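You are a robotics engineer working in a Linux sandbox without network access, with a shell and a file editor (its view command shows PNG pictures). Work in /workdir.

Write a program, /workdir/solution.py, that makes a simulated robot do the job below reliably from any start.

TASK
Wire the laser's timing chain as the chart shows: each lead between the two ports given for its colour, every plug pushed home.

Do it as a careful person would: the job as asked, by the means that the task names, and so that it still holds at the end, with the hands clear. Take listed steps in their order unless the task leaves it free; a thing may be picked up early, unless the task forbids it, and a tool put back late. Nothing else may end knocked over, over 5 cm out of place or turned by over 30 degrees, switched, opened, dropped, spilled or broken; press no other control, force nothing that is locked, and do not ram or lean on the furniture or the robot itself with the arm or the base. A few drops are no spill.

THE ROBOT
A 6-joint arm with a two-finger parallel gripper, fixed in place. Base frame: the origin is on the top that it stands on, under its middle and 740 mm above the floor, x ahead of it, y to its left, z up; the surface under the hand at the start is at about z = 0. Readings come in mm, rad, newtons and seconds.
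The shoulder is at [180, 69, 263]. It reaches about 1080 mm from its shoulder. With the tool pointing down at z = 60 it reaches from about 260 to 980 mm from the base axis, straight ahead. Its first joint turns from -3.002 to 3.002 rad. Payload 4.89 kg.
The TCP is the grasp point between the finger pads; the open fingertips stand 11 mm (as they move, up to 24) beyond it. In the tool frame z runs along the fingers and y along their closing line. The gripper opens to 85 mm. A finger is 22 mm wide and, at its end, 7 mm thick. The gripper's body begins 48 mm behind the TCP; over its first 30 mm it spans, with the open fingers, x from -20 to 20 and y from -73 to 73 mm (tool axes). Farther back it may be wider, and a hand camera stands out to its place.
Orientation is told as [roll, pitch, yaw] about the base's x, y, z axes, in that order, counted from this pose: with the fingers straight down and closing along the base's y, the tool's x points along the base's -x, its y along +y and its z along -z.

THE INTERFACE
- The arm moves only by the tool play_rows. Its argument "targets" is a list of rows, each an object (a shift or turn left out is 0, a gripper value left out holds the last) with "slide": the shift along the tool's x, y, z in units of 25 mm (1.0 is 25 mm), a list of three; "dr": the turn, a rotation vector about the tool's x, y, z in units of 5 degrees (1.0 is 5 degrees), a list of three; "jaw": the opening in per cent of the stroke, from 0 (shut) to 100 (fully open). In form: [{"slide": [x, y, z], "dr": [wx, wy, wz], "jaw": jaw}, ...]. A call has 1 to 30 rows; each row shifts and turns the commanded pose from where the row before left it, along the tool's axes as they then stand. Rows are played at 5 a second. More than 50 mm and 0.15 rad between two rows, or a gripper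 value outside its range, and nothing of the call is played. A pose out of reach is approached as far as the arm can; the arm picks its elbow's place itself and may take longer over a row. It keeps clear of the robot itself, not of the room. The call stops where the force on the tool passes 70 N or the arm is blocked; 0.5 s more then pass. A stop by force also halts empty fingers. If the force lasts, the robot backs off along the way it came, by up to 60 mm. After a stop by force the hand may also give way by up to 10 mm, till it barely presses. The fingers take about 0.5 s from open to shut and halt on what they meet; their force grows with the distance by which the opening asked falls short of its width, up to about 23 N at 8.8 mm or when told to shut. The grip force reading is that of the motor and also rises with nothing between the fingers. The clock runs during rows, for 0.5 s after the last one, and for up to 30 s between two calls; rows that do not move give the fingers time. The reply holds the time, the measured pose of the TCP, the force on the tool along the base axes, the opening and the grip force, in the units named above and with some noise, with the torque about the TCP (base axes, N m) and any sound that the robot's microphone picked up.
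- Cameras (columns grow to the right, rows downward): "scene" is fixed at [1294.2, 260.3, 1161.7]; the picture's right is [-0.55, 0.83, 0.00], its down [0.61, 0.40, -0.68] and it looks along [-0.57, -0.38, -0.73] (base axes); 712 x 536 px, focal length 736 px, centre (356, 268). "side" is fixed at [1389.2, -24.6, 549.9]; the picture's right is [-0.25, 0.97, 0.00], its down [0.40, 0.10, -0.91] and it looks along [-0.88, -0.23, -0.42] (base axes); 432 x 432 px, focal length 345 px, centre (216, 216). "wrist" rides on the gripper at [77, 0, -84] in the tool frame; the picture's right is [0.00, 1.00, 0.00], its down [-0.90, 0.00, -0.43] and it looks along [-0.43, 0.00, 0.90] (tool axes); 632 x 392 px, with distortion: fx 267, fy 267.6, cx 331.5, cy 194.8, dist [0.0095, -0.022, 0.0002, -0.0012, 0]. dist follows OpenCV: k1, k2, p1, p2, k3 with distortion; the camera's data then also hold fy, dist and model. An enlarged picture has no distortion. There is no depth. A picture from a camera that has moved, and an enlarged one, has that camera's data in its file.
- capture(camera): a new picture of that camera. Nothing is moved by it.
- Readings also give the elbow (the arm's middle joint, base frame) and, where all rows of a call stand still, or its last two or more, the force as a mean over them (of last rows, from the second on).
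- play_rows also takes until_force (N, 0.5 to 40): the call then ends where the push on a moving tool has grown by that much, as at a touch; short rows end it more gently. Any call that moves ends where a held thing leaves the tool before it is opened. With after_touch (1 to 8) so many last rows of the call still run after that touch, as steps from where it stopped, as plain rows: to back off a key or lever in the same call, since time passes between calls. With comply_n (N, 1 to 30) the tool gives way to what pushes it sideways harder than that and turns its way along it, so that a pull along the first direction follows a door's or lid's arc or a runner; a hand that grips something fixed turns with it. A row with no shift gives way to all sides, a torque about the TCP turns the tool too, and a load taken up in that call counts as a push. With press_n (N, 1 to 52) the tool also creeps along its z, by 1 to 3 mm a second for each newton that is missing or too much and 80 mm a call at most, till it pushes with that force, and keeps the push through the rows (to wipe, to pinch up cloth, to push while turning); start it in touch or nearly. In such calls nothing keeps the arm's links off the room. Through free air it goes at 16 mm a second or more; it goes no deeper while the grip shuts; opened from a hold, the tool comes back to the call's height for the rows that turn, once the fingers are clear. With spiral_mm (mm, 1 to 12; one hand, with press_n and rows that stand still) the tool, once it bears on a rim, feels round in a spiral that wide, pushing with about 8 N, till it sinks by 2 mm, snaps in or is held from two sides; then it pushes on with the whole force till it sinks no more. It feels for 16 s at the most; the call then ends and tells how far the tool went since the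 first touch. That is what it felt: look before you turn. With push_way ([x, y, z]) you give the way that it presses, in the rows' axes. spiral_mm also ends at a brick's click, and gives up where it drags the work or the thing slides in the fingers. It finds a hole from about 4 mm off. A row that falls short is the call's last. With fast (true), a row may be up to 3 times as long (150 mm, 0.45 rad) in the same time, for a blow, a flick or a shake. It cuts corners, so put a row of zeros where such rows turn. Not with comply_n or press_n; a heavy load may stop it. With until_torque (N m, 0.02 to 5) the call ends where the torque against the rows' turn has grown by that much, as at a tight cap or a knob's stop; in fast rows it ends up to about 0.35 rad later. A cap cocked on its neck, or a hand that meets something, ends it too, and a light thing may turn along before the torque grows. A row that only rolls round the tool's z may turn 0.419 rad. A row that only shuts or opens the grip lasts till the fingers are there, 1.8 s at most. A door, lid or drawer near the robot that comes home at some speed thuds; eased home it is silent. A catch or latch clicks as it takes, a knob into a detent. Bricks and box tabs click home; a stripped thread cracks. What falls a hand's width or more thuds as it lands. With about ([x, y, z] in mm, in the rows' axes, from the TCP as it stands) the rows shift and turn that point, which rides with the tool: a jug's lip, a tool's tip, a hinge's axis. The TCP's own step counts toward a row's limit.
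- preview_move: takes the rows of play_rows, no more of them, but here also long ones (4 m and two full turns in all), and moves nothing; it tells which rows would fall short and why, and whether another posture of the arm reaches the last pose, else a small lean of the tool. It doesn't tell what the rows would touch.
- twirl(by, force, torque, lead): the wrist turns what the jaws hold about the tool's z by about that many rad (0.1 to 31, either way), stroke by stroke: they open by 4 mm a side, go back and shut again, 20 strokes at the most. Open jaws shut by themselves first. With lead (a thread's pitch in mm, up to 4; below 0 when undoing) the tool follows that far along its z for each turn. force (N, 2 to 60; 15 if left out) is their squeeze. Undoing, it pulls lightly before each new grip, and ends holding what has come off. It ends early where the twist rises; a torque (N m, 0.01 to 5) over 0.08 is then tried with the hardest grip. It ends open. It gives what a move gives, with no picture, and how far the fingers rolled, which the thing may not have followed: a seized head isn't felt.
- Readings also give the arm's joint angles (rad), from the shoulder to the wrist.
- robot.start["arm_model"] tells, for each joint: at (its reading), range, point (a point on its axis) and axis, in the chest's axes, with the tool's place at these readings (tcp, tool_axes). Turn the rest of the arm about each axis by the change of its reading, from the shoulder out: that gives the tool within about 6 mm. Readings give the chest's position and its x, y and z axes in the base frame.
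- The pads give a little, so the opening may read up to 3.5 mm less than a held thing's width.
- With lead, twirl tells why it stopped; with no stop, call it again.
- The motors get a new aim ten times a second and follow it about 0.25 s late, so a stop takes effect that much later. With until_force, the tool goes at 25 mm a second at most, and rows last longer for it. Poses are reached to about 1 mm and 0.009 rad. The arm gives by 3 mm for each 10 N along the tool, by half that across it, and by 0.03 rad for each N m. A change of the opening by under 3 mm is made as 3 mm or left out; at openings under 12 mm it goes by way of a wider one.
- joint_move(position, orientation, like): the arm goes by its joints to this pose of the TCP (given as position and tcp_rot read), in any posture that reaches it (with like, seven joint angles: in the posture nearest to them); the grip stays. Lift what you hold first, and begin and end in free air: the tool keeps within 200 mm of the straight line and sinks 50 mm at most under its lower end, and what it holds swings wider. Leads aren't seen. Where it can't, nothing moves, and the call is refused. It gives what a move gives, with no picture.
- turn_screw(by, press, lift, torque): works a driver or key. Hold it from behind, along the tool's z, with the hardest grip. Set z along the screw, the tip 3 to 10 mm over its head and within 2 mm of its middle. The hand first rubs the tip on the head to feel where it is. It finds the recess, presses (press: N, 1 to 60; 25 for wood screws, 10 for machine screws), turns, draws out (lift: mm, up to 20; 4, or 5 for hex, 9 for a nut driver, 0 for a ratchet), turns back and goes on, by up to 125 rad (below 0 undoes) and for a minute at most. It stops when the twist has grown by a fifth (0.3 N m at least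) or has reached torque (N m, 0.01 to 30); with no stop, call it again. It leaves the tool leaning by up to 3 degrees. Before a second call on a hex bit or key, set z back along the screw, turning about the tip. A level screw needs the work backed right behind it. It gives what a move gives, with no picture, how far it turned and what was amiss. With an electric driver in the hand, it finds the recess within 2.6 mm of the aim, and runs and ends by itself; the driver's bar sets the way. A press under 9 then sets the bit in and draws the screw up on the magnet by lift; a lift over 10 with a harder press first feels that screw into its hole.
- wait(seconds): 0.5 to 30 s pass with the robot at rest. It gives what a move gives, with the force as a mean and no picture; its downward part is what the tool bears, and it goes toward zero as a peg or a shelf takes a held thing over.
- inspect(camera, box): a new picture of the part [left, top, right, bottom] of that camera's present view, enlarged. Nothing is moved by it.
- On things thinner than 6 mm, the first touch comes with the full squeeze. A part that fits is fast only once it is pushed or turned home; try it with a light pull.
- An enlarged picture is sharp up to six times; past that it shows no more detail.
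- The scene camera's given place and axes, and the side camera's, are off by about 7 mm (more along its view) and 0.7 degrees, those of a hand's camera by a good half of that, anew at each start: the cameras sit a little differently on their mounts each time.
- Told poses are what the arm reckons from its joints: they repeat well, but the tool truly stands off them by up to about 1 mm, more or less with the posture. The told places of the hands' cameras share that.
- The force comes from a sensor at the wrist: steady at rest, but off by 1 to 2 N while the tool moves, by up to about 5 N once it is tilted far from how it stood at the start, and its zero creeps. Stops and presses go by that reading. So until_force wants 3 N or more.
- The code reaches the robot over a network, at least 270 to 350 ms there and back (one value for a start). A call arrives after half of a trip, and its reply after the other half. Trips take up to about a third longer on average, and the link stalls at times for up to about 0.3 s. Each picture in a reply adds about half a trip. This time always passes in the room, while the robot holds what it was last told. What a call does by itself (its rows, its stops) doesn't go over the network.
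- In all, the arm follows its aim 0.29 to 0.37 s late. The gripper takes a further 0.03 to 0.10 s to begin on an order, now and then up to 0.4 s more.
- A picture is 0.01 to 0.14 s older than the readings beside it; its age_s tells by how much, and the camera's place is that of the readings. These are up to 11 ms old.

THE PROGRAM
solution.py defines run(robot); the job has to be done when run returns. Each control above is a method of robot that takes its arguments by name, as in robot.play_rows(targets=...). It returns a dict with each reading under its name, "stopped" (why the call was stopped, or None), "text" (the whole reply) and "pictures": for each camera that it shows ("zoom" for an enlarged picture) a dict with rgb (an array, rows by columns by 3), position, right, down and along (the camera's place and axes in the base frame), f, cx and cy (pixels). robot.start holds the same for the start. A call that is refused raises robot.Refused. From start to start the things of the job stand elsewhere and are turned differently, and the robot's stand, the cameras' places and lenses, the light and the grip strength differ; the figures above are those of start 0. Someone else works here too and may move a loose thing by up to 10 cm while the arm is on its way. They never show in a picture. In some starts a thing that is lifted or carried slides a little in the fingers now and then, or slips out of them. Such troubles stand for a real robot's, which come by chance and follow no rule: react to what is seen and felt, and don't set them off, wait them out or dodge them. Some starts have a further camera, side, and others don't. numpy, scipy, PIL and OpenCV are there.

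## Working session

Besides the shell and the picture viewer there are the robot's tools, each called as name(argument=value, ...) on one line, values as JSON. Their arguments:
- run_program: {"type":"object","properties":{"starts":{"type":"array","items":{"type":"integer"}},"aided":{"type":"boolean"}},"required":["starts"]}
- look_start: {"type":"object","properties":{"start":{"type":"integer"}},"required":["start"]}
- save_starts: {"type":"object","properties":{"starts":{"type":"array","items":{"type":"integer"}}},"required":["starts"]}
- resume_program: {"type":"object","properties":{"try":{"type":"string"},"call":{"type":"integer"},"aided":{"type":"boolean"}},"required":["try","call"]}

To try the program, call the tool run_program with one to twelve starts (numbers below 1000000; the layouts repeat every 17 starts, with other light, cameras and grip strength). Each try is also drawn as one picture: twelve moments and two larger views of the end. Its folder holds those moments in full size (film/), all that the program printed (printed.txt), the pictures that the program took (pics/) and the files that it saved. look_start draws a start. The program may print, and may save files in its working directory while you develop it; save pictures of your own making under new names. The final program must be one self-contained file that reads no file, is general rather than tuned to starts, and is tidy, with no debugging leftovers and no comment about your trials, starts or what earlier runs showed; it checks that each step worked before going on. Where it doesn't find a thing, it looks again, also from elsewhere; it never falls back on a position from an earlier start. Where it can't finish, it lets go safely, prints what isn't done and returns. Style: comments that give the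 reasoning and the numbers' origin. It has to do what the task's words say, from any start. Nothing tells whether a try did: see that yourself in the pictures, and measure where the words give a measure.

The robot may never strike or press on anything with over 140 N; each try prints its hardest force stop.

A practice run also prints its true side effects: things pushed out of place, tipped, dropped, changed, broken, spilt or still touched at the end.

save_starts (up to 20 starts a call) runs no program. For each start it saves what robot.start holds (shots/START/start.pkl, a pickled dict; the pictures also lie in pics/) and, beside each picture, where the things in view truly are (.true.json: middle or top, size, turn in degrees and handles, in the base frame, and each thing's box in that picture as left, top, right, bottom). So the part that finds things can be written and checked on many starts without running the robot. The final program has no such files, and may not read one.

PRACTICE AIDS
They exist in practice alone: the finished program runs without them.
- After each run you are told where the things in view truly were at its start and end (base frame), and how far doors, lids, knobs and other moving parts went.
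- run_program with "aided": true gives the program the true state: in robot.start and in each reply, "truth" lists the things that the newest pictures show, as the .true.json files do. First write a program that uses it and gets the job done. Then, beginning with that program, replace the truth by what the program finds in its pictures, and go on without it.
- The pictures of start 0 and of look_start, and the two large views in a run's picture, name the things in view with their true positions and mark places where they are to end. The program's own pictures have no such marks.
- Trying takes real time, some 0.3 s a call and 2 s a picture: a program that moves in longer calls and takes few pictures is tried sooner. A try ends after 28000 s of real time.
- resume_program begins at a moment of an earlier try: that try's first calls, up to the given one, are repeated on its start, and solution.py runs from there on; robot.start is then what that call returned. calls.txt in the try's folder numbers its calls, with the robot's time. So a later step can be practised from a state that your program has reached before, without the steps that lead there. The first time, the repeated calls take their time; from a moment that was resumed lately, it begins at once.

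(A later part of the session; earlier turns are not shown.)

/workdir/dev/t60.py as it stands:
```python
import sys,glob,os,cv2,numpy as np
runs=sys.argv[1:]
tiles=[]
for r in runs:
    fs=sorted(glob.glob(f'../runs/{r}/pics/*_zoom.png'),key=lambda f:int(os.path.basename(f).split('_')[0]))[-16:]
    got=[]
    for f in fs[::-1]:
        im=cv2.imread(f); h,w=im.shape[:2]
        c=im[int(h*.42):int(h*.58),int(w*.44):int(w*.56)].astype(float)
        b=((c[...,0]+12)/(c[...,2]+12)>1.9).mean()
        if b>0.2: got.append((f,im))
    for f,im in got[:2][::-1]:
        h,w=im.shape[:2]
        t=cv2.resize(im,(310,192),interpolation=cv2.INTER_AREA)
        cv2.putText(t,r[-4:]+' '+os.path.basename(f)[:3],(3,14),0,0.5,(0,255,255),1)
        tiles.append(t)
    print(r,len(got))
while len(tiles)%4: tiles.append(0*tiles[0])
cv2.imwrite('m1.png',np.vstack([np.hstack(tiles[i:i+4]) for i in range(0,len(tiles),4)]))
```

run_program(starts=[9029,9030,9031,9032,9033,9034,9035,9036,9037,9038])

```text
start 9029: the program ran to its end; ended at 1099 s after 565 calls; force stops 0; side effects: none; picture: runs/070_start9029/film.png
truly, at the start (base frame, mm): green lead middle [699.0, 75.0, 3.0]; green plug middle [556.0, 2.0, 7.0], turned -45.0 degrees; green plug middle [581.0, -33.0, 7.0], turned 114.0 degrees; white lead middle [254.0, -31.0, 3.0]; white plug middle [414.0, -33.0, 7.0], turned 90.0 degrees; white plug middle [407.0, -76.0, 7.0], turned -108.0 degrees; red lead middle [648.0, -178.0, 3.0]; red plug middle [490.0, -152.0, 7.0], turned -82.0 degrees; red plug middle [489.0, -195.0, 7.0], turned 78.0 degrees; orange lead middle [167.0, -181.0, 3.0]; orange plug middle [320.0, -132.0, 7.0], turned 109.0 degrees; orange plug middle [327.0, -175.0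, 7.0], turned -89.0 degrees; yellow lead middle [726.0, -287.0, 3.0]; yellow plug middle [576.0, -256.0, 7.0], turned -103.0 degrees; yellow plug middle [563.0, -297.0, 7.0], turned 69.0 degrees; blue lead middle [192.0, -314.0, 3.0]
truly, at the end (base frame, mm): green lead middle [377.0, -212.0, 24.0]; green plug middle [320.0, -338.0, 40.0], turned -179.0 degrees; green plug middle [495.0, -338.0, 40.0], turned 171.0 degrees; white lead middle [255.0, -232.0, 16.0]; white plug middle [107.0, -338.0, 40.0], turned -2.0 degrees; white plug middle [405.0, -338.0, 40.0], turned 157.0 degrees; red lead middle [670.0, -197.0, 16.0]; red plug middle [765.0, -338.0, 40.0], turned -10.0 degrees; red plug middle [585.0, -338.0, 40.0], turned 41.0 degrees; orange lead middle [267.0, -218.0, 18.0]; orange plug middle [161.0, -339.0, 40.0], turned 0.0 degrees; orange plug middle [260.0, -338.0, 39.0], turned 39.0 degrees; yellow lead middle [636.0, -204.0, 16.0]; yellow plug middle [705.0, -338.0, 40.0], turned -46.0 degrees; yellow plug middle [540.0, -338.0, 40.0], turned 3.0 degrees; blue lead middle [248.0, -260.0, 15.0]
orange lead to CH 1: neither the plug nor its cable can be reached
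All twelve plugs are home.

start 9030: the program ran to its end; ended at 1055 s after 558 calls; force stops 0; side effects: none; picture: runs/070_start9030/film.png
truly, at the start (base frame, mm): green lead middle [815.0, -238.0, 4.0]; green plug middle [672.0, -173.0, 6.0], turned 82.0 degrees; green plug middle [655.0, -211.0, 7.0], turned 115.0 degrees; white lead middle [232.0, -221.0, 3.0]; white plug middle [361.0, -119.0, 7.0], turned 98.0 degrees; white plug middle [377.0, -163.0, 7.0], turned -44.0 degrees; red lead middle [782.0, -227.0, 4.0]; red plug middle [623.0, -255.0, 6.0], turned 105.0 degrees; red plug middle [637.0, -293.0, 6.0], turned 109.0 degrees; orange lead middle [268.0, -179.0, 4.0]; orange plug middle [424.0, -218.0, 7.0], turned 70.0 degrees; orange plug middle [408.0, -258.0, 7.0], turned 75.0 degrees; yellow lead middle [697.0, -332.0, 3.0]; yellow plug middle [539.0, -303.0, 7.0], turned -56.0 degrees; yellow plug middle [558.0, -341.0, 7.0], turned 111.0 degrees; blue lead middle [270.0, -402.0, 3.0]
truly, at the end (base frame, mm): green lead middle [431.0, -372.0, 22.0]; green plug middle [545.0, -438.0, 40.0], turned 0.0 degrees; green plug middle [370.0, -438.0, 40.0], turned 0.0 degrees; white lead middle [264.0, -334.0, 26.0]; white plug middle [152.0, -411.0, 40.0], turned -167.0 degrees; white plug middle [455.0, -438.0, 40.0], turned 18.0 degrees; red lead middle [740.0, -312.0, 15.0]; red plug middle [815.0, -438.0, 40.0], turned 179.0 degrees; red plug middle [635.0, -438.0, 40.0], turned 167.0 degrees; orange lead middle [199.0, -326.0, 14.0]; orange plug middle [207.0, -414.0, 40.0], turned -15.0 degrees; orange plug middle [310.0, -438.0, 40.0], turned 174.0 degrees; yellow lead middle [752.0, -391.0, 15.0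]; yellow plug middle [755.0, -438.0, 40.0], turned 17.0 degrees; yellow plug middle [590.0, -438.0, 40.0], turned 39.0 degrees; blue lead middle [309.0, -360.0, 17.0]
green lead to C: the plug has slid out of line in the fingers
green lead to GATE: the lead is caught
All twelve plugs are home.

start 9031: the program ran to its end; ended at 1130 s after 632 calls; force stops 0; side effects: none; picture: runs/070_start9031/film.png
truly, at the start (base frame, mm): green lead middle [505.0, -556.0, 3.0]; green plug middle [432.0, -413.0, 7.0], turned -135.0 degrees; green plug middle [397.0, -438.0, 7.0], turned 24.0 degrees; white lead middle [198.0, -111.0, 3.0]; white plug middle [288.0, -243.0, 7.0], turned 36.0 degrees; white plug middle [250.0, -262.0, 7.0], turned -162.0 degrees; red lead middle [297.0, -598.0, 3.0]; red plug middle [241.0, -444.0, 6.0], turned 26.0 degrees; red plug middle [205.0, -471.0, 6.0], turned 26.0 degrees; orange lead middle [111.0, -240.0, 3.0]; orange plug middle [232.0, -345.0, 7.0], turned 50.0 degrees; orange plug middle [199.0, -374.0, 7.0], turned -148.0 degrees; yellow lead middle [325.0, -775.0, 3.0]; yellow plug middle [309.0, -615.0, 7.0], turned 7.0 degrees; yellow plug middle [266.0, -626.0, 7.0], turned -133.0 degrees; blue lead middle [-44.0, -316.0, 3.0]
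truly, at the end (base frame, mm): green lead middle [162.0, -490.0, 29.0]; green plug middle [58.0, -465.0, 40.0], turned 133.0 degrees; green plug middle [182.0, -589.0, 40.0], turned -12.0 degrees; white lead middle [28.0, -337.0, 18.0]; white plug middle [-94.0, -314.0, 40.0], turned -45.0 degrees; white plug middle [118.0, -526.0, 40.0], turned 134.0 degrees; red lead middle [408.0, -695.0, 16.0]; red plug middle [373.0, -780.0, 40.0], turned 140.0 degrees; red plug middle [246.0, -653.0, 40.0], turned 128.0 degrees; orange lead middle [84.0, -280.0, 15.0]; orange plug middle [-55.0, -352.0, 40.0], turned -44.0 degrees; orange plug middle [15.0, -423.0, 39.0], turned -36.0 degrees; yellow lead middle [339.0, -713.0, 10.0]; yellow plug middle [330.0, -737.0, 40.0], turned 9.0 degrees; yellow plug middle [214.0, -621.0, 40.0], turned -45.0 degrees; blue lead middle [32.0, -360.0, 16.0]
white lead to E: the fingers came down on something
white lead to E: the plug is not where it was seen
white lead to E: the fingers came down on something
All twelve plugs are home.

start 9032: the program ran to its end; ended at 988 s after 514 calls; force stops 0; side effects: none; picture: runs/070_start9032/film.png
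truly, at the start (base frame, mm): green lead middle [700.0, 5.0, 3.0]; green plug middle [553.0, -59.0, 7.0], turned -49.0 degrees; green plug middle [575.0, -96.0, 7.0], turned 111.0 degrees; white lead middle [300.0, -70.0, 3.0]; white plug middle [461.0, -39.0, 6.0], turned 93.0 degrees; white plug middle [456.0, -83.0, 6.0], turned 93.0 degrees; red lead middle [723.0, -288.0, 4.0]; red plug middle [592.0, -187.0, 7.0], turned -116.0 degrees; red plug middle [584.0, -222.0, 7.0], turned 105.0 degrees; orange lead middle [336.0, -149.0, 3.0]; orange plug middle [486.0, -205.0, 6.0], turned -114.0 degrees; orange plug middle [466.0, -242.0, 6.0], turned -118.0 degrees; yellow lead middle [656.0, -285.0, 3.0]; yellow plug middle [492.0, -301.0, 7.0], turned -72.0 degrees; yellow plug middle [511.0, -344.0, 7.0], turned 97.0 degrees; blue lead middle [248.0, -324.0, 3.0]
truly, at the end (base frame, mm): green lead middle [465.0, -248.0, 21.0]; green plug middle [370.0, -388.0, 40.0], turned 178.0 degrees; green plug middle [545.0, -388.0, 39.0], turned 81.0 degrees; white lead middle [289.0, -287.0, 20.0]; white plug middle [155.0, -388.0, 40.0], turned 174.0 degrees; white plug middle [454.0, -388.0, 39.0], turned 13.0 degrees; red lead middle [753.0, -266.0, 18.0]; red plug middle [635.0, -388.0, 40.0], turned 173.0 degrees; red plug middle [818.0, -345.0, 40.0], turned -1.0 degrees; orange lead middle [262.0, -240.0, 18.0]; orange plug middle [210.0, -388.0, 40.0], turned 175.0 degrees; orange plug middle [310.0, -388.0, 40.0], turned 173.0 degrees; yellow lead middle [700.0, -267.0, 14.0]; yellow plug middle [758.0, -345.0, 40.0], turned 4.0 degrees; yellow plug middle [590.0, -388.0, 40.0], turned 46.0 degrees; blue lead middle [299.0, -305.0, 28.0]
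All twelve plugs are home.

start 9033: the program ran to its end; ended at 940 s after 500 calls; force stops 0; side effects: none; picture: runs/070_start9033/film.png
truly, at the start (base frame, mm): green lead middle [694.0, -33.0, 3.0]; green plug middle [536.0, -63.0, 7.0], turned -62.0 degrees; green plug middle [550.0, -103.0, 7.0], turned 98.0 degrees; white lead middle [318.0, -193.0, 3.0]; white plug middle [473.0, -145.0, 7.0], turned 108.0 degrees; white plug middle [476.0, -188.0, 7.0], turned -86.0 degrees; red lead middle [774.0, -193.0, 3.0]; red plug middle [616.0, -171.0, 7.0], turned -80.0 degrees; red plug middle [615.0, -214.0, 7.0], turned 79.0 degrees; orange lead middle [235.0, -254.0, 3.0]; orange plug middle [382.0, -191.0, 7.0], turned 106.0 degrees; orange plug middle [394.0, -234.0, 7.0], turned -88.0 degrees; yellow lead middle [699.0, -356.0, 3.0]; yellow plug middle [560.0, -276.0, 7.0], turned -102.0 degrees; yellow plug middle [544.0, -315.0, 7.0], turned 57.0 degrees; blue lead middle [185.0, -364.0, 3.0]
truly, at the end (base frame, mm): green lead middle [461.0, -237.0, 16.0]; green plug middle [370.0, -388.0, 40.0], turned -174.0 degrees; green plug middle [545.0, -388.0, 40.0], turned 77.0 degrees; white lead middle [304.0, -275.0, 20.0]; white plug middle [155.0, -388.0, 40.0], turned -172.0 degrees; white plug middle [455.0, -388.0, 39.0], turned 27.0 degrees; red lead middle [726.0, -249.0, 18.0]; red plug middle [815.0, -388.0, 40.0], turned 174.0 degrees; red plug middle [635.0, -388.0, 40.0], turned 171.0 degrees; orange lead middle [249.0, -240.0, 15.0]; orange plug middle [210.0, -388.0, 40.0], turned 174.0 degrees; orange plug middle [310.0, -388.0, 40.0], turned 147.0 degrees; yellow lead middle [685.0, -252.0, 14.0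]; yellow plug middle [755.0, -388.0, 40.0], turned 172.0 degrees; yellow plug middle [590.0, -388.0, 40.0], turned 55.0 degrees; blue lead middle [298.0, -358.0, 11.0]
All twelve plugs are home.

start 9034: the program ran to its end; ended at 1149 s after 624 calls; force stops 0; side effects: none; picture: runs/070_start9034/film.png
truly, at the start (base frame, mm): green lead middle [838.0, -11.0, 3.0]; green plug middle [681.0, 18.0, 7.0], turned -82.0 degrees; green plug middle [679.0, -25.0, 7.0], turned 77.0 degrees; white lead middle [245.0, -24.0, 3.0]; white plug middle [386.0, 59.0, 7.0], turned -79.0 degrees; white plug middle [396.0, 17.0, 7.0], turned 107.0 degrees; red lead middle [622.0, -248.0, 3.0]; red plug middle [468.0, -211.0, 7.0], turned 78.0 degrees; red plug middle [459.0, -253.0, 7.0], turned 34.0 degrees; orange lead middle [317.0, -2.0, 4.0]; orange plug middle [471.0, -51.0, 6.0], turned -113.0 degrees; orange plug middle [449.0, -89.0, 7.0], turned -112.0 degrees; yellow lead middle [815.0, -228.0, 3.0]; yellow plug middle [658.0, -193.0, 7.0], turned -53.0 degrees; yellow plug middle [656.0, -246.0, 7.0], turned 114.0 degrees; blue lead middle [236.0, -205.0, 3.0]
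truly, at the end (base frame, mm): green lead middle [459.0, -143.0, 19.0]; green plug middle [370.0, -288.0, 40.0], turned 179.0 degrees; green plug middle [545.0, -288.0, 40.0], turned 72.0 degrees; white lead middle [298.0, -179.0, 22.0]; white plug middle [155.0, -255.0, 39.0], turned -11.0 degrees; white plug middle [455.0, -288.0, 40.0], turned 15.0 degrees; red lead middle [778.0, -238.0, 12.0]; red plug middle [815.0, -288.0, 40.0], turned 0.0 degrees; red plug middle [635.0, -288.0, 40.0], turned 3.0 degrees; orange lead middle [275.0, -177.0, 35.0]; orange plug middle [209.0, -267.0, 40.0], turned -12.0 degrees; orange plug middle [310.0, -288.0, 40.0], turned -180.0 degrees; yellow lead middle [743.0, -204.0, 14.0]; yellow plug middle [755.0, -288.0, 40.0], turned 42.0 degrees; yellow plug middle [591.0, -288.0, 39.0], turned 14.0 degrees; blue lead middle [306.0, -189.0, 19.0]
orange lead to MONITOR: the lead is caught
All twelve plugs are home.

start 9035: the program ran to its end; ended at 1133 s after 593 calls; force stops 0; side effects: none; picture: runs/070_start9035/film.png
truly, at the start (base frame, mm): green lead middle [591.0, -154.0, 3.0]; green plug middle [451.0, -231.0, 7.0], turned -43.0 degrees; green plug middle [477.0, -266.0, 7.0], turned 116.0 degrees; white lead middle [243.0, -65.0, 3.0]; white plug middle [395.0, -115.0, 7.0], turned 67.0 degrees; white plug middle [380.0, -149.0, 7.0], turned -152.0 degrees; red lead middle [810.0, -188.0, 3.0]; red plug middle [652.0, -213.0, 7.0], turned 140.0 degrees; red plug middle [664.0, -254.0, 7.0], turned 114.0 degrees; orange lead middle [355.0, -51.0, 3.0]; orange plug middle [503.0, -114.0, 7.0], turned 108.0 degrees; orange plug middle [481.0, -151.0, 7.0], turned 71.0 degrees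; yellow lead middle [730.0, -201.0, 3.0]; yellow plug middle [590.0, -277.0, 6.0], turned 127.0 degrees; yellow plug middle [614.0, -312.0, 6.0], turned 129.0 degrees; blue lead middle [220.0, -288.0, 3.0]
truly, at the end (base frame, mm): green lead middle [484.0, -327.0, 17.0]; green plug middle [545.0, -388.0, 40.0], turned 169.0 degrees; green plug middle [370.0, -388.0, 40.0], turned 176.0 degrees; white lead middle [309.0, -264.0, 23.0]; white plug middle [156.0, -372.0, 40.0], turned -2.0 degrees; white plug middle [455.0, -388.0, 40.0], turned 13.0 degrees; red lead middle [758.0, -262.0, 14.0]; red plug middle [818.0, -372.0, 39.0], turned 79.0 degrees; red plug middle [635.0, -388.0, 40.0], turned 28.0 degrees; orange lead middle [291.0, -236.0, 15.0]; orange plug middle [211.0, -375.0, 40.0], turned 174.0 degrees; orange plug middle [310.0, -388.0, 40.0], turned 77.0 degrees; yellow lead middle [694.0, -259.0, 14.0]; yellow plug middle [757.0, -373.0, 40.0], turned 173.0 degrees; yellow plug middle [590.0, -388.0, 40.0], turned 176.0 degrees; blue lead middle [304.0, -293.0, 24.0]
blue lead to TRIG: the fingers came down on something
blue lead to TRIG: the fingers came down on something
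blue lead to TRIG: the lead is caught
green lead to GATE: the fingers came down on something
green lead to C: the fingers shut to 22.0 mm
All twelve plugs are home.

start 9036: the program ran to its end; ended at 923 s after 501 calls; force stops 0; side effects: none; picture: runs/070_start9036/film.png
truly, at the start (base frame, mm): green lead middle [756.0, -111.0, 3.0]; green plug middle [596.0, -131.0, 7.0], turned -65.0 degrees; green plug middle [607.0, -172.0, 7.0], turned 94.0 degrees; white lead middle [353.0, -174.0, 6.0]; white plug middle [492.0, -167.0, 7.0], turned 123.0 degrees; white plug middle [511.0, -206.0, 7.0], turned 120.0 degrees; red lead middle [727.0, -302.0, 3.0]; red plug middle [594.0, -241.0, 7.0], turned -124.0 degrees; red plug middle [567.0, -275.0, 7.0], turned 47.0 degrees; orange lead middle [263.0, -116.0, 3.0]; orange plug middle [414.0, -170.0, 7.0], turned -137.0 degrees; orange plug middle [394.0, -208.0, 7.0], turned -131.0 degrees; yellow lead middle [780.0, -366.0, 3.0]; yellow plug middle [628.0, -331.0, 7.0], turned -100.0 degrees; yellow plug middle [618.0, -373.0, 7.0], turned 74.0 degrees; blue lead middle [324.0, -413.0, 3.0]
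truly, at the end (base frame, mm): green lead middle [461.0, -286.0, 16.0]; green plug middle [370.0, -438.0, 40.0], turned 179.0 degrees; green plug middle [545.0, -438.0, 40.0], turned 18.0 degrees; white lead middle [308.0, -330.0, 22.0]; white plug middle [155.0, -438.0, 40.0], turned 172.0 degrees; white plug middle [455.0, -438.0, 40.0], turned 25.0 degrees; red lead middle [707.0, -283.0, 15.0]; red plug middle [816.0, -401.0, 40.0], turned 16.0 degrees; red plug middle [635.0, -438.0, 40.0], turned 65.0 degrees; orange lead middle [237.0, -293.0, 21.0]; orange plug middle [210.0, -438.0, 40.0], turned 4.0 degrees; orange plug middle [310.0, -438.0, 40.0], turned 173.0 degrees; yellow lead middle [738.0, -369.0, 13.0]; yellow plug middle [757.0, -413.0, 39.0], turned 34.0 degrees; yellow plug middle [590.0, -438.0, 40.0], turned 160.0 degrees; blue lead middle [302.0, -350.0, 23.0]
All twelve plugs are home.

start 9037: the program ran to its end; ended at 1060 s after 549 calls; force stops 0; side effects: none; picture: runs/070_start9037/film.png
truly, at the start (base frame, mm): green lead middle [822.0, -247.0, 3.0]; green plug middle [691.0, -154.0, 7.0], turned -71.0 degrees; green plug middle [671.0, -192.0, 7.0], turned 16.0 degrees; white lead middle [221.0, -223.0, 3.0]; white plug middle [359.0, -143.0, 7.0], turned 121.0 degrees; white plug middle [376.0, -183.0, 7.0], turned -77.0 degrees; red lead middle [806.0, -351.0, 3.0]; red plug middle [651.0, -313.0, 7.0], turned 63.0 degrees; red plug middle [646.0, -357.0, 6.0], turned -95.0 degrees; orange lead middle [306.0, -329.0, 3.0]; orange plug middle [450.0, -259.0, 7.0], turned -172.0 degrees; orange plug middle [463.0, -300.0, 7.0], turned 109.0 degrees; yellow lead middle [730.0, -342.0,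 5.0]; yellow plug middle [576.0, -373.0, 7.0], turned 98.0 degrees; yellow plug middle [590.0, -413.0, 7.0], turned 106.0 degrees; blue lead middle [208.0, -456.0, 3.0]
truly, at the end (base frame, mm): green lead middle [455.0, -293.0, 13.0]; green plug middle [545.0, -438.0, 40.0], turned 124.0 degrees; green plug middle [370.0, -438.0, 40.0], turned 8.0 degrees; white lead middle [288.0, -354.0, 20.0]; white plug middle [155.0, -438.0, 40.0], turned 177.0 degrees; white plug middle [455.0, -438.0, 40.0], turned 111.0 degrees; red lead middle [782.0, -342.0, 17.0]; red plug middle [822.0, -423.0, 40.0], turned 175.0 degrees; red plug middle [635.0, -438.0, 40.0], turned 172.0 degrees; orange lead middle [249.0, -290.0, 18.0]; orange plug middle [210.0, -438.0, 40.0], turned 162.0 degrees; orange plug middle [310.0, -438.0, 39.0], turned 156.0 degrees; yellow lead middle [754.0, -349.0, 26.0]; yellow plug middle [762.0, -422.0, 40.0], turned 10.0 degrees; yellow plug middle [590.0, -438.0, 40.0], turned 1.0 degrees; blue lead middle [277.0, -415.0, 12.0]
yellow lead to Q-SWITCH: the lead is caught
All twelve plugs are home.

start 9038: the program ran to its end; ended at 934 s after 505 calls; force stops 0; side effects: none; picture: runs/070_start9038/film.png
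truly, at the start (base frame, mm): green lead middle [738.0, -145.0, 3.0]; green plug middle [583.0, -186.0, 7.0], turned -57.0 degrees; green plug middle [600.0, -225.0, 7.0], turned 102.0 degrees; white lead middle [272.0, -164.0, 3.0]; white plug middle [430.0, -191.0, 7.0], turned 81.0 degrees; white plug middle [417.0, -232.0, 7.0], turned -117.0 degrees; red lead middle [583.0, -402.0, 3.0]; red plug middle [434.0, -343.0, 7.0], turned -94.0 degrees; red plug middle [424.0, -384.0, 7.0], turned 66.0 degrees; orange lead middle [171.0, -200.0, 3.0]; orange plug middle [326.0, -241.0, 7.0], turned 76.0 degrees; orange plug middle [309.0, -281.0, 7.0], turned -122.0 degrees; yellow lead middle [798.0, -366.0, 3.0]; yellow plug middle [638.0, -363.0, 7.0], turned -73.0 degrees; yellow plug middle [642.0, -405.0, 7.0], turned 86.0 degrees; blue lead middle [171.0, -328.0, 3.0]
truly, at the end (base frame, mm): green lead middle [412.0, -287.0, 16.0]; green plug middle [320.0, -438.0, 40.0], turned -178.0 degrees; green plug middle [495.0, -438.0, 40.0], turned 165.0 degrees; white lead middle [259.0, -316.0, 20.0]; white plug middle [104.0, -415.0, 40.0], turned 1.0 degrees; white plug middle [405.0, -438.0, 40.0], turned 29.0 degrees; red lead middle [708.0, -396.0, 12.0]; red plug middle [765.0, -438.0, 39.0], turned 127.0 degrees; red plug middle [585.0, -438.0, 40.0], turned 7.0 degrees; orange lead middle [170.0, -296.0, 14.0]; orange plug middle [159.0, -415.0, 40.0], turned 11.0 degrees; orange plug middle [260.0, -438.0, 40.0], turned 178.0 degrees; yellow lead middle [677.0, -308.0, 16.0]; yellow plug middle [540.0, -438.0, 40.0], turned 11.0 degrees; yellow plug middle [705.0, -438.0, 40.0], turned 10.0 degrees; blue lead middle [253.0, -314.0, 16.0]
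All twelve plugs are home.
```

```bash
cd /workdir/dev; python3 t60.py $(ls ../runs | grep ^069); cp m1.png m_069.png; python3 t60.py $(ls ../runs | grep ^070); cp m1.png m_070.png
python3 - <<'EOF'
import cv2,glob,numpy as np
T=[]
for d in sorted(glob.glob('/workdir/runs/070_*')):
    im=cv2.imread(d+'/film.png'); t=cv2.resize(im[600:,640:],(480,300),interpolation=cv2.INTER_AREA)
    cv2.putText(t,d[-4:],(3,18),0,0.7,(0,0,255),2); T.append(t)
while len(T)%3: T.append(0*T[0])
cv2.imwrite('/workdir/dev/m_end.png',np.vstack([np.hstack(T[i:i+3]) for i in range(0,len(T),3)]))
EOF
cd /workdir; cmp solution.py dev/old/final_v40.py && cmp solution.py runs/070_start9038/solution.py && echo "final in place"
```

```text
069_start9022 2
069_start9023 2
069_start9024 2
069_start9025 2
069_start9026 2
069_start9027 2
069_start9028 2
070_start9029 2
070_start9030 3
070_start9031 2
070_start9032 2
070_start9033 2
070_start9034 1
070_start9035 2
070_start9036 2
070_start9037 2
070_start9038 2
final in place
```

View /workdir/dev/m_070.png

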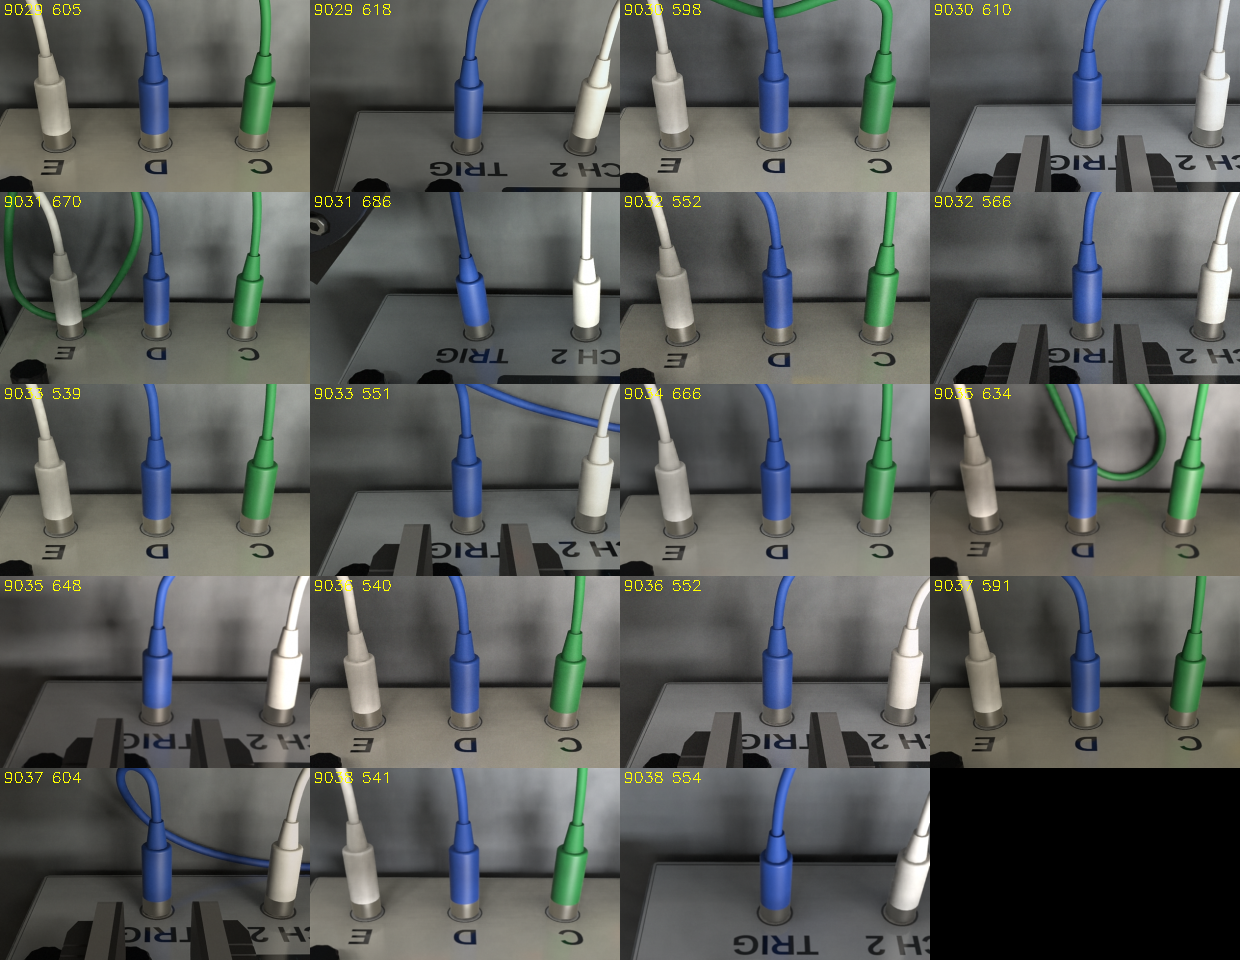

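View /workdir/dev/m_069.png

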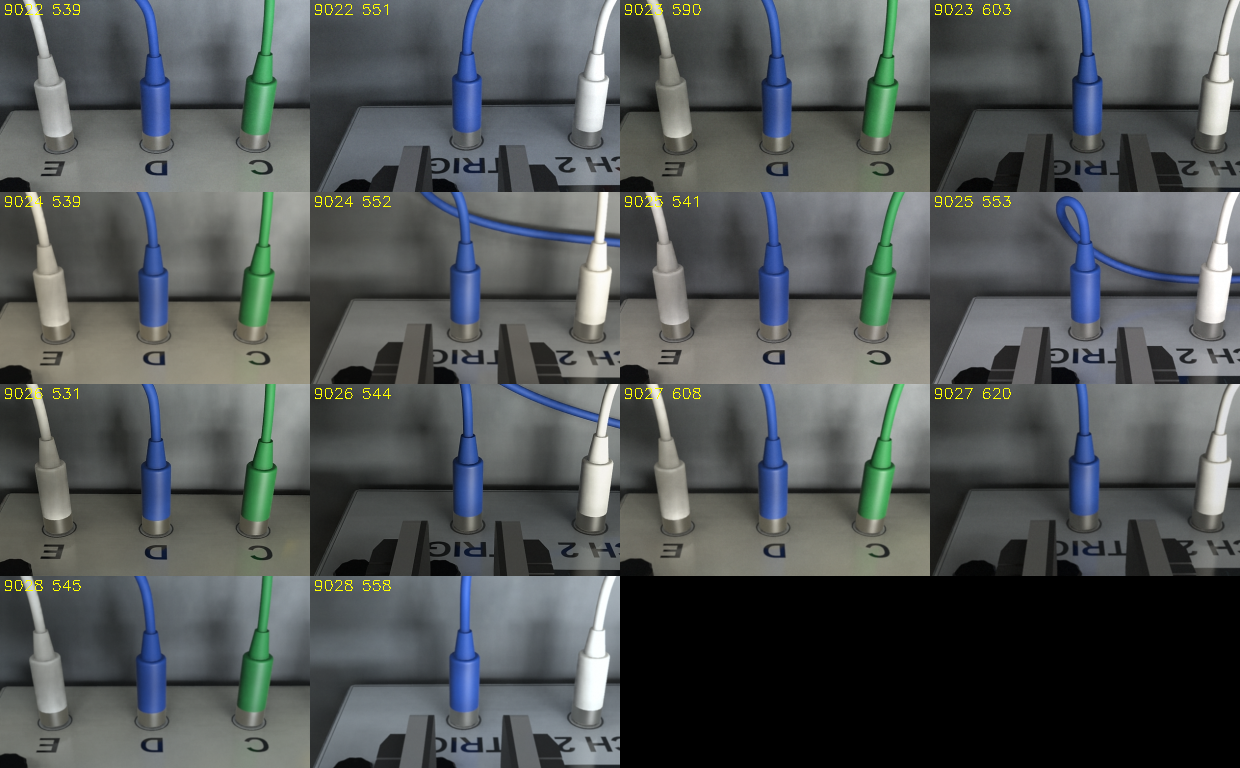

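View /workdir/dev/m_end.png

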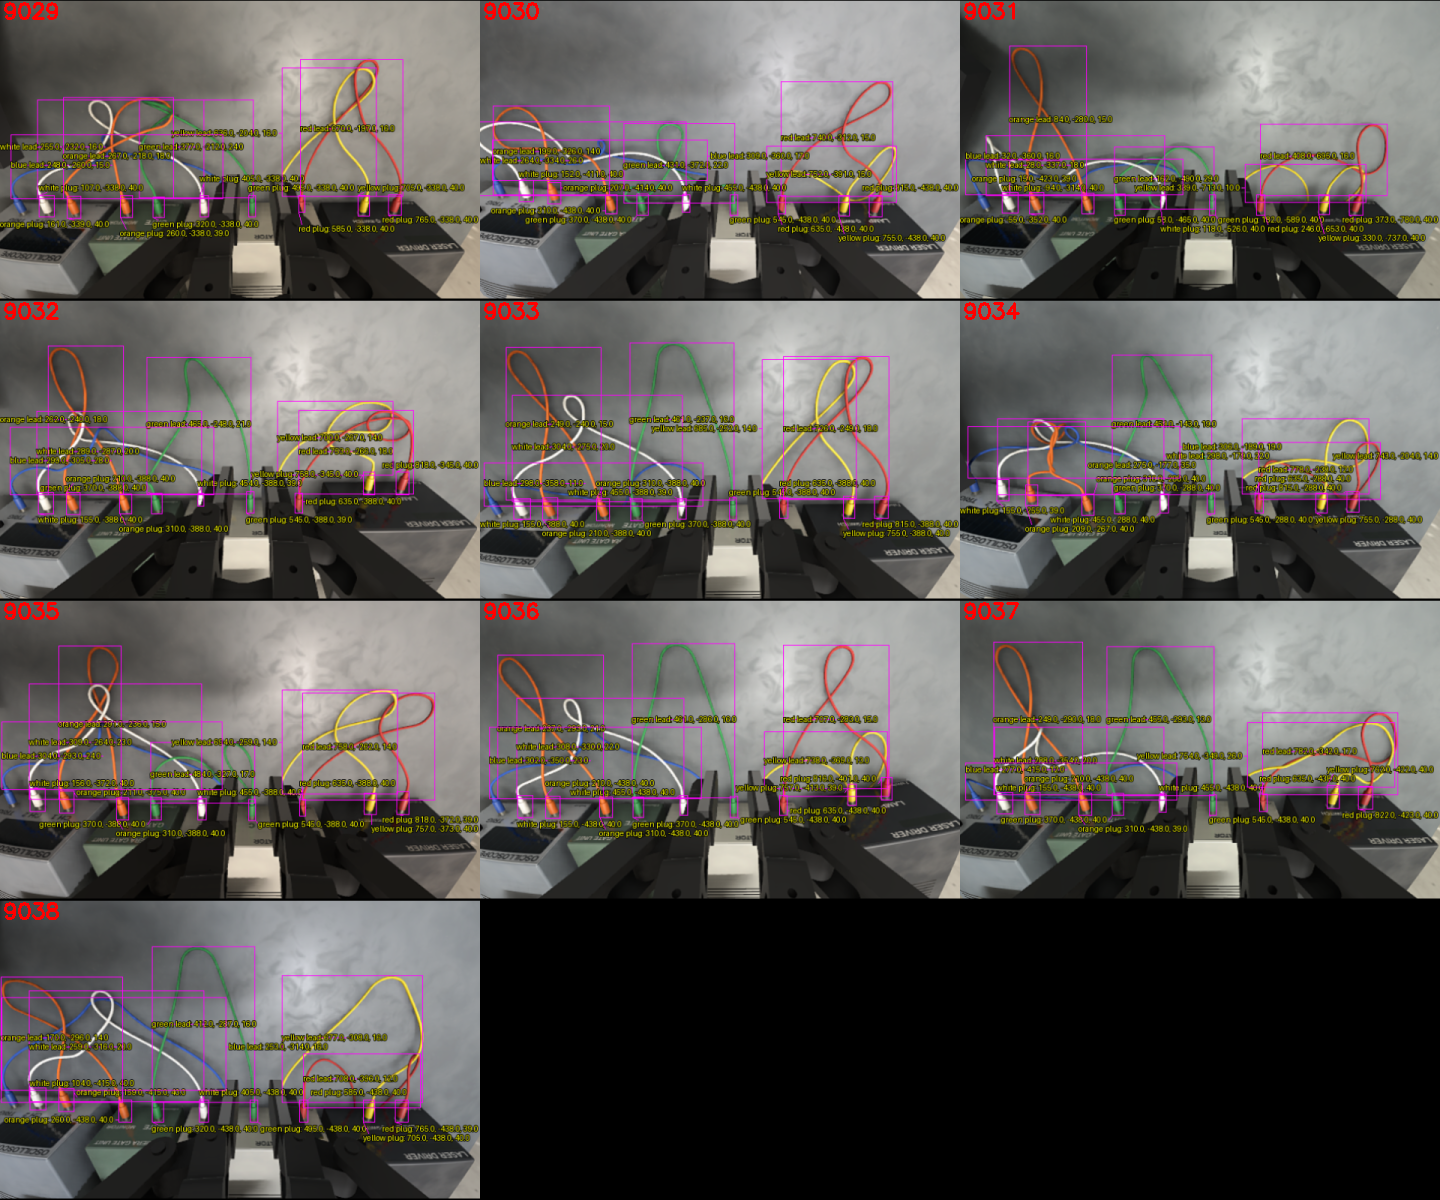

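```bash
cd /workdir/dev; python3 - <<'EOF'
import cv2,glob,os,numpy as np
fs=sorted(glob.glob('/workdir/runs/070_start9034/pics/*_zoom.png'),key=lambda f:int(os.path.basename(f).split('_')[0]))[-4:]
T=[]
for f in fs:
    t=cv2.resize(cv2.imread(f),(632,392)); cv2.putText(t,os.path.basename(f),(3,18),0,0.6,(0,255,255),1); T.append(t)
cv2.imwrite('m_9034.png',np.vstack([np.hstack(T[:2]),np.hstack(T[2:])]))
EOF
```

```text
(no output)
```

View /workdir/dev/m_9034.png

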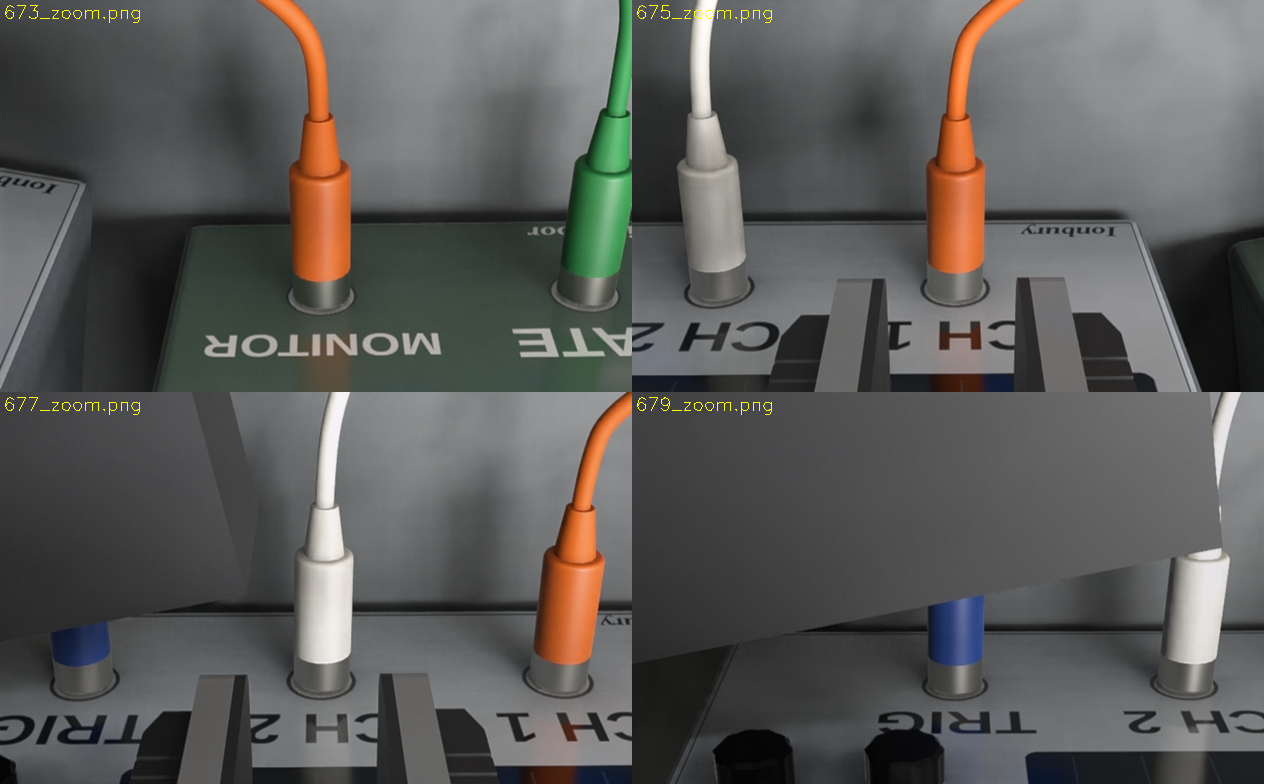

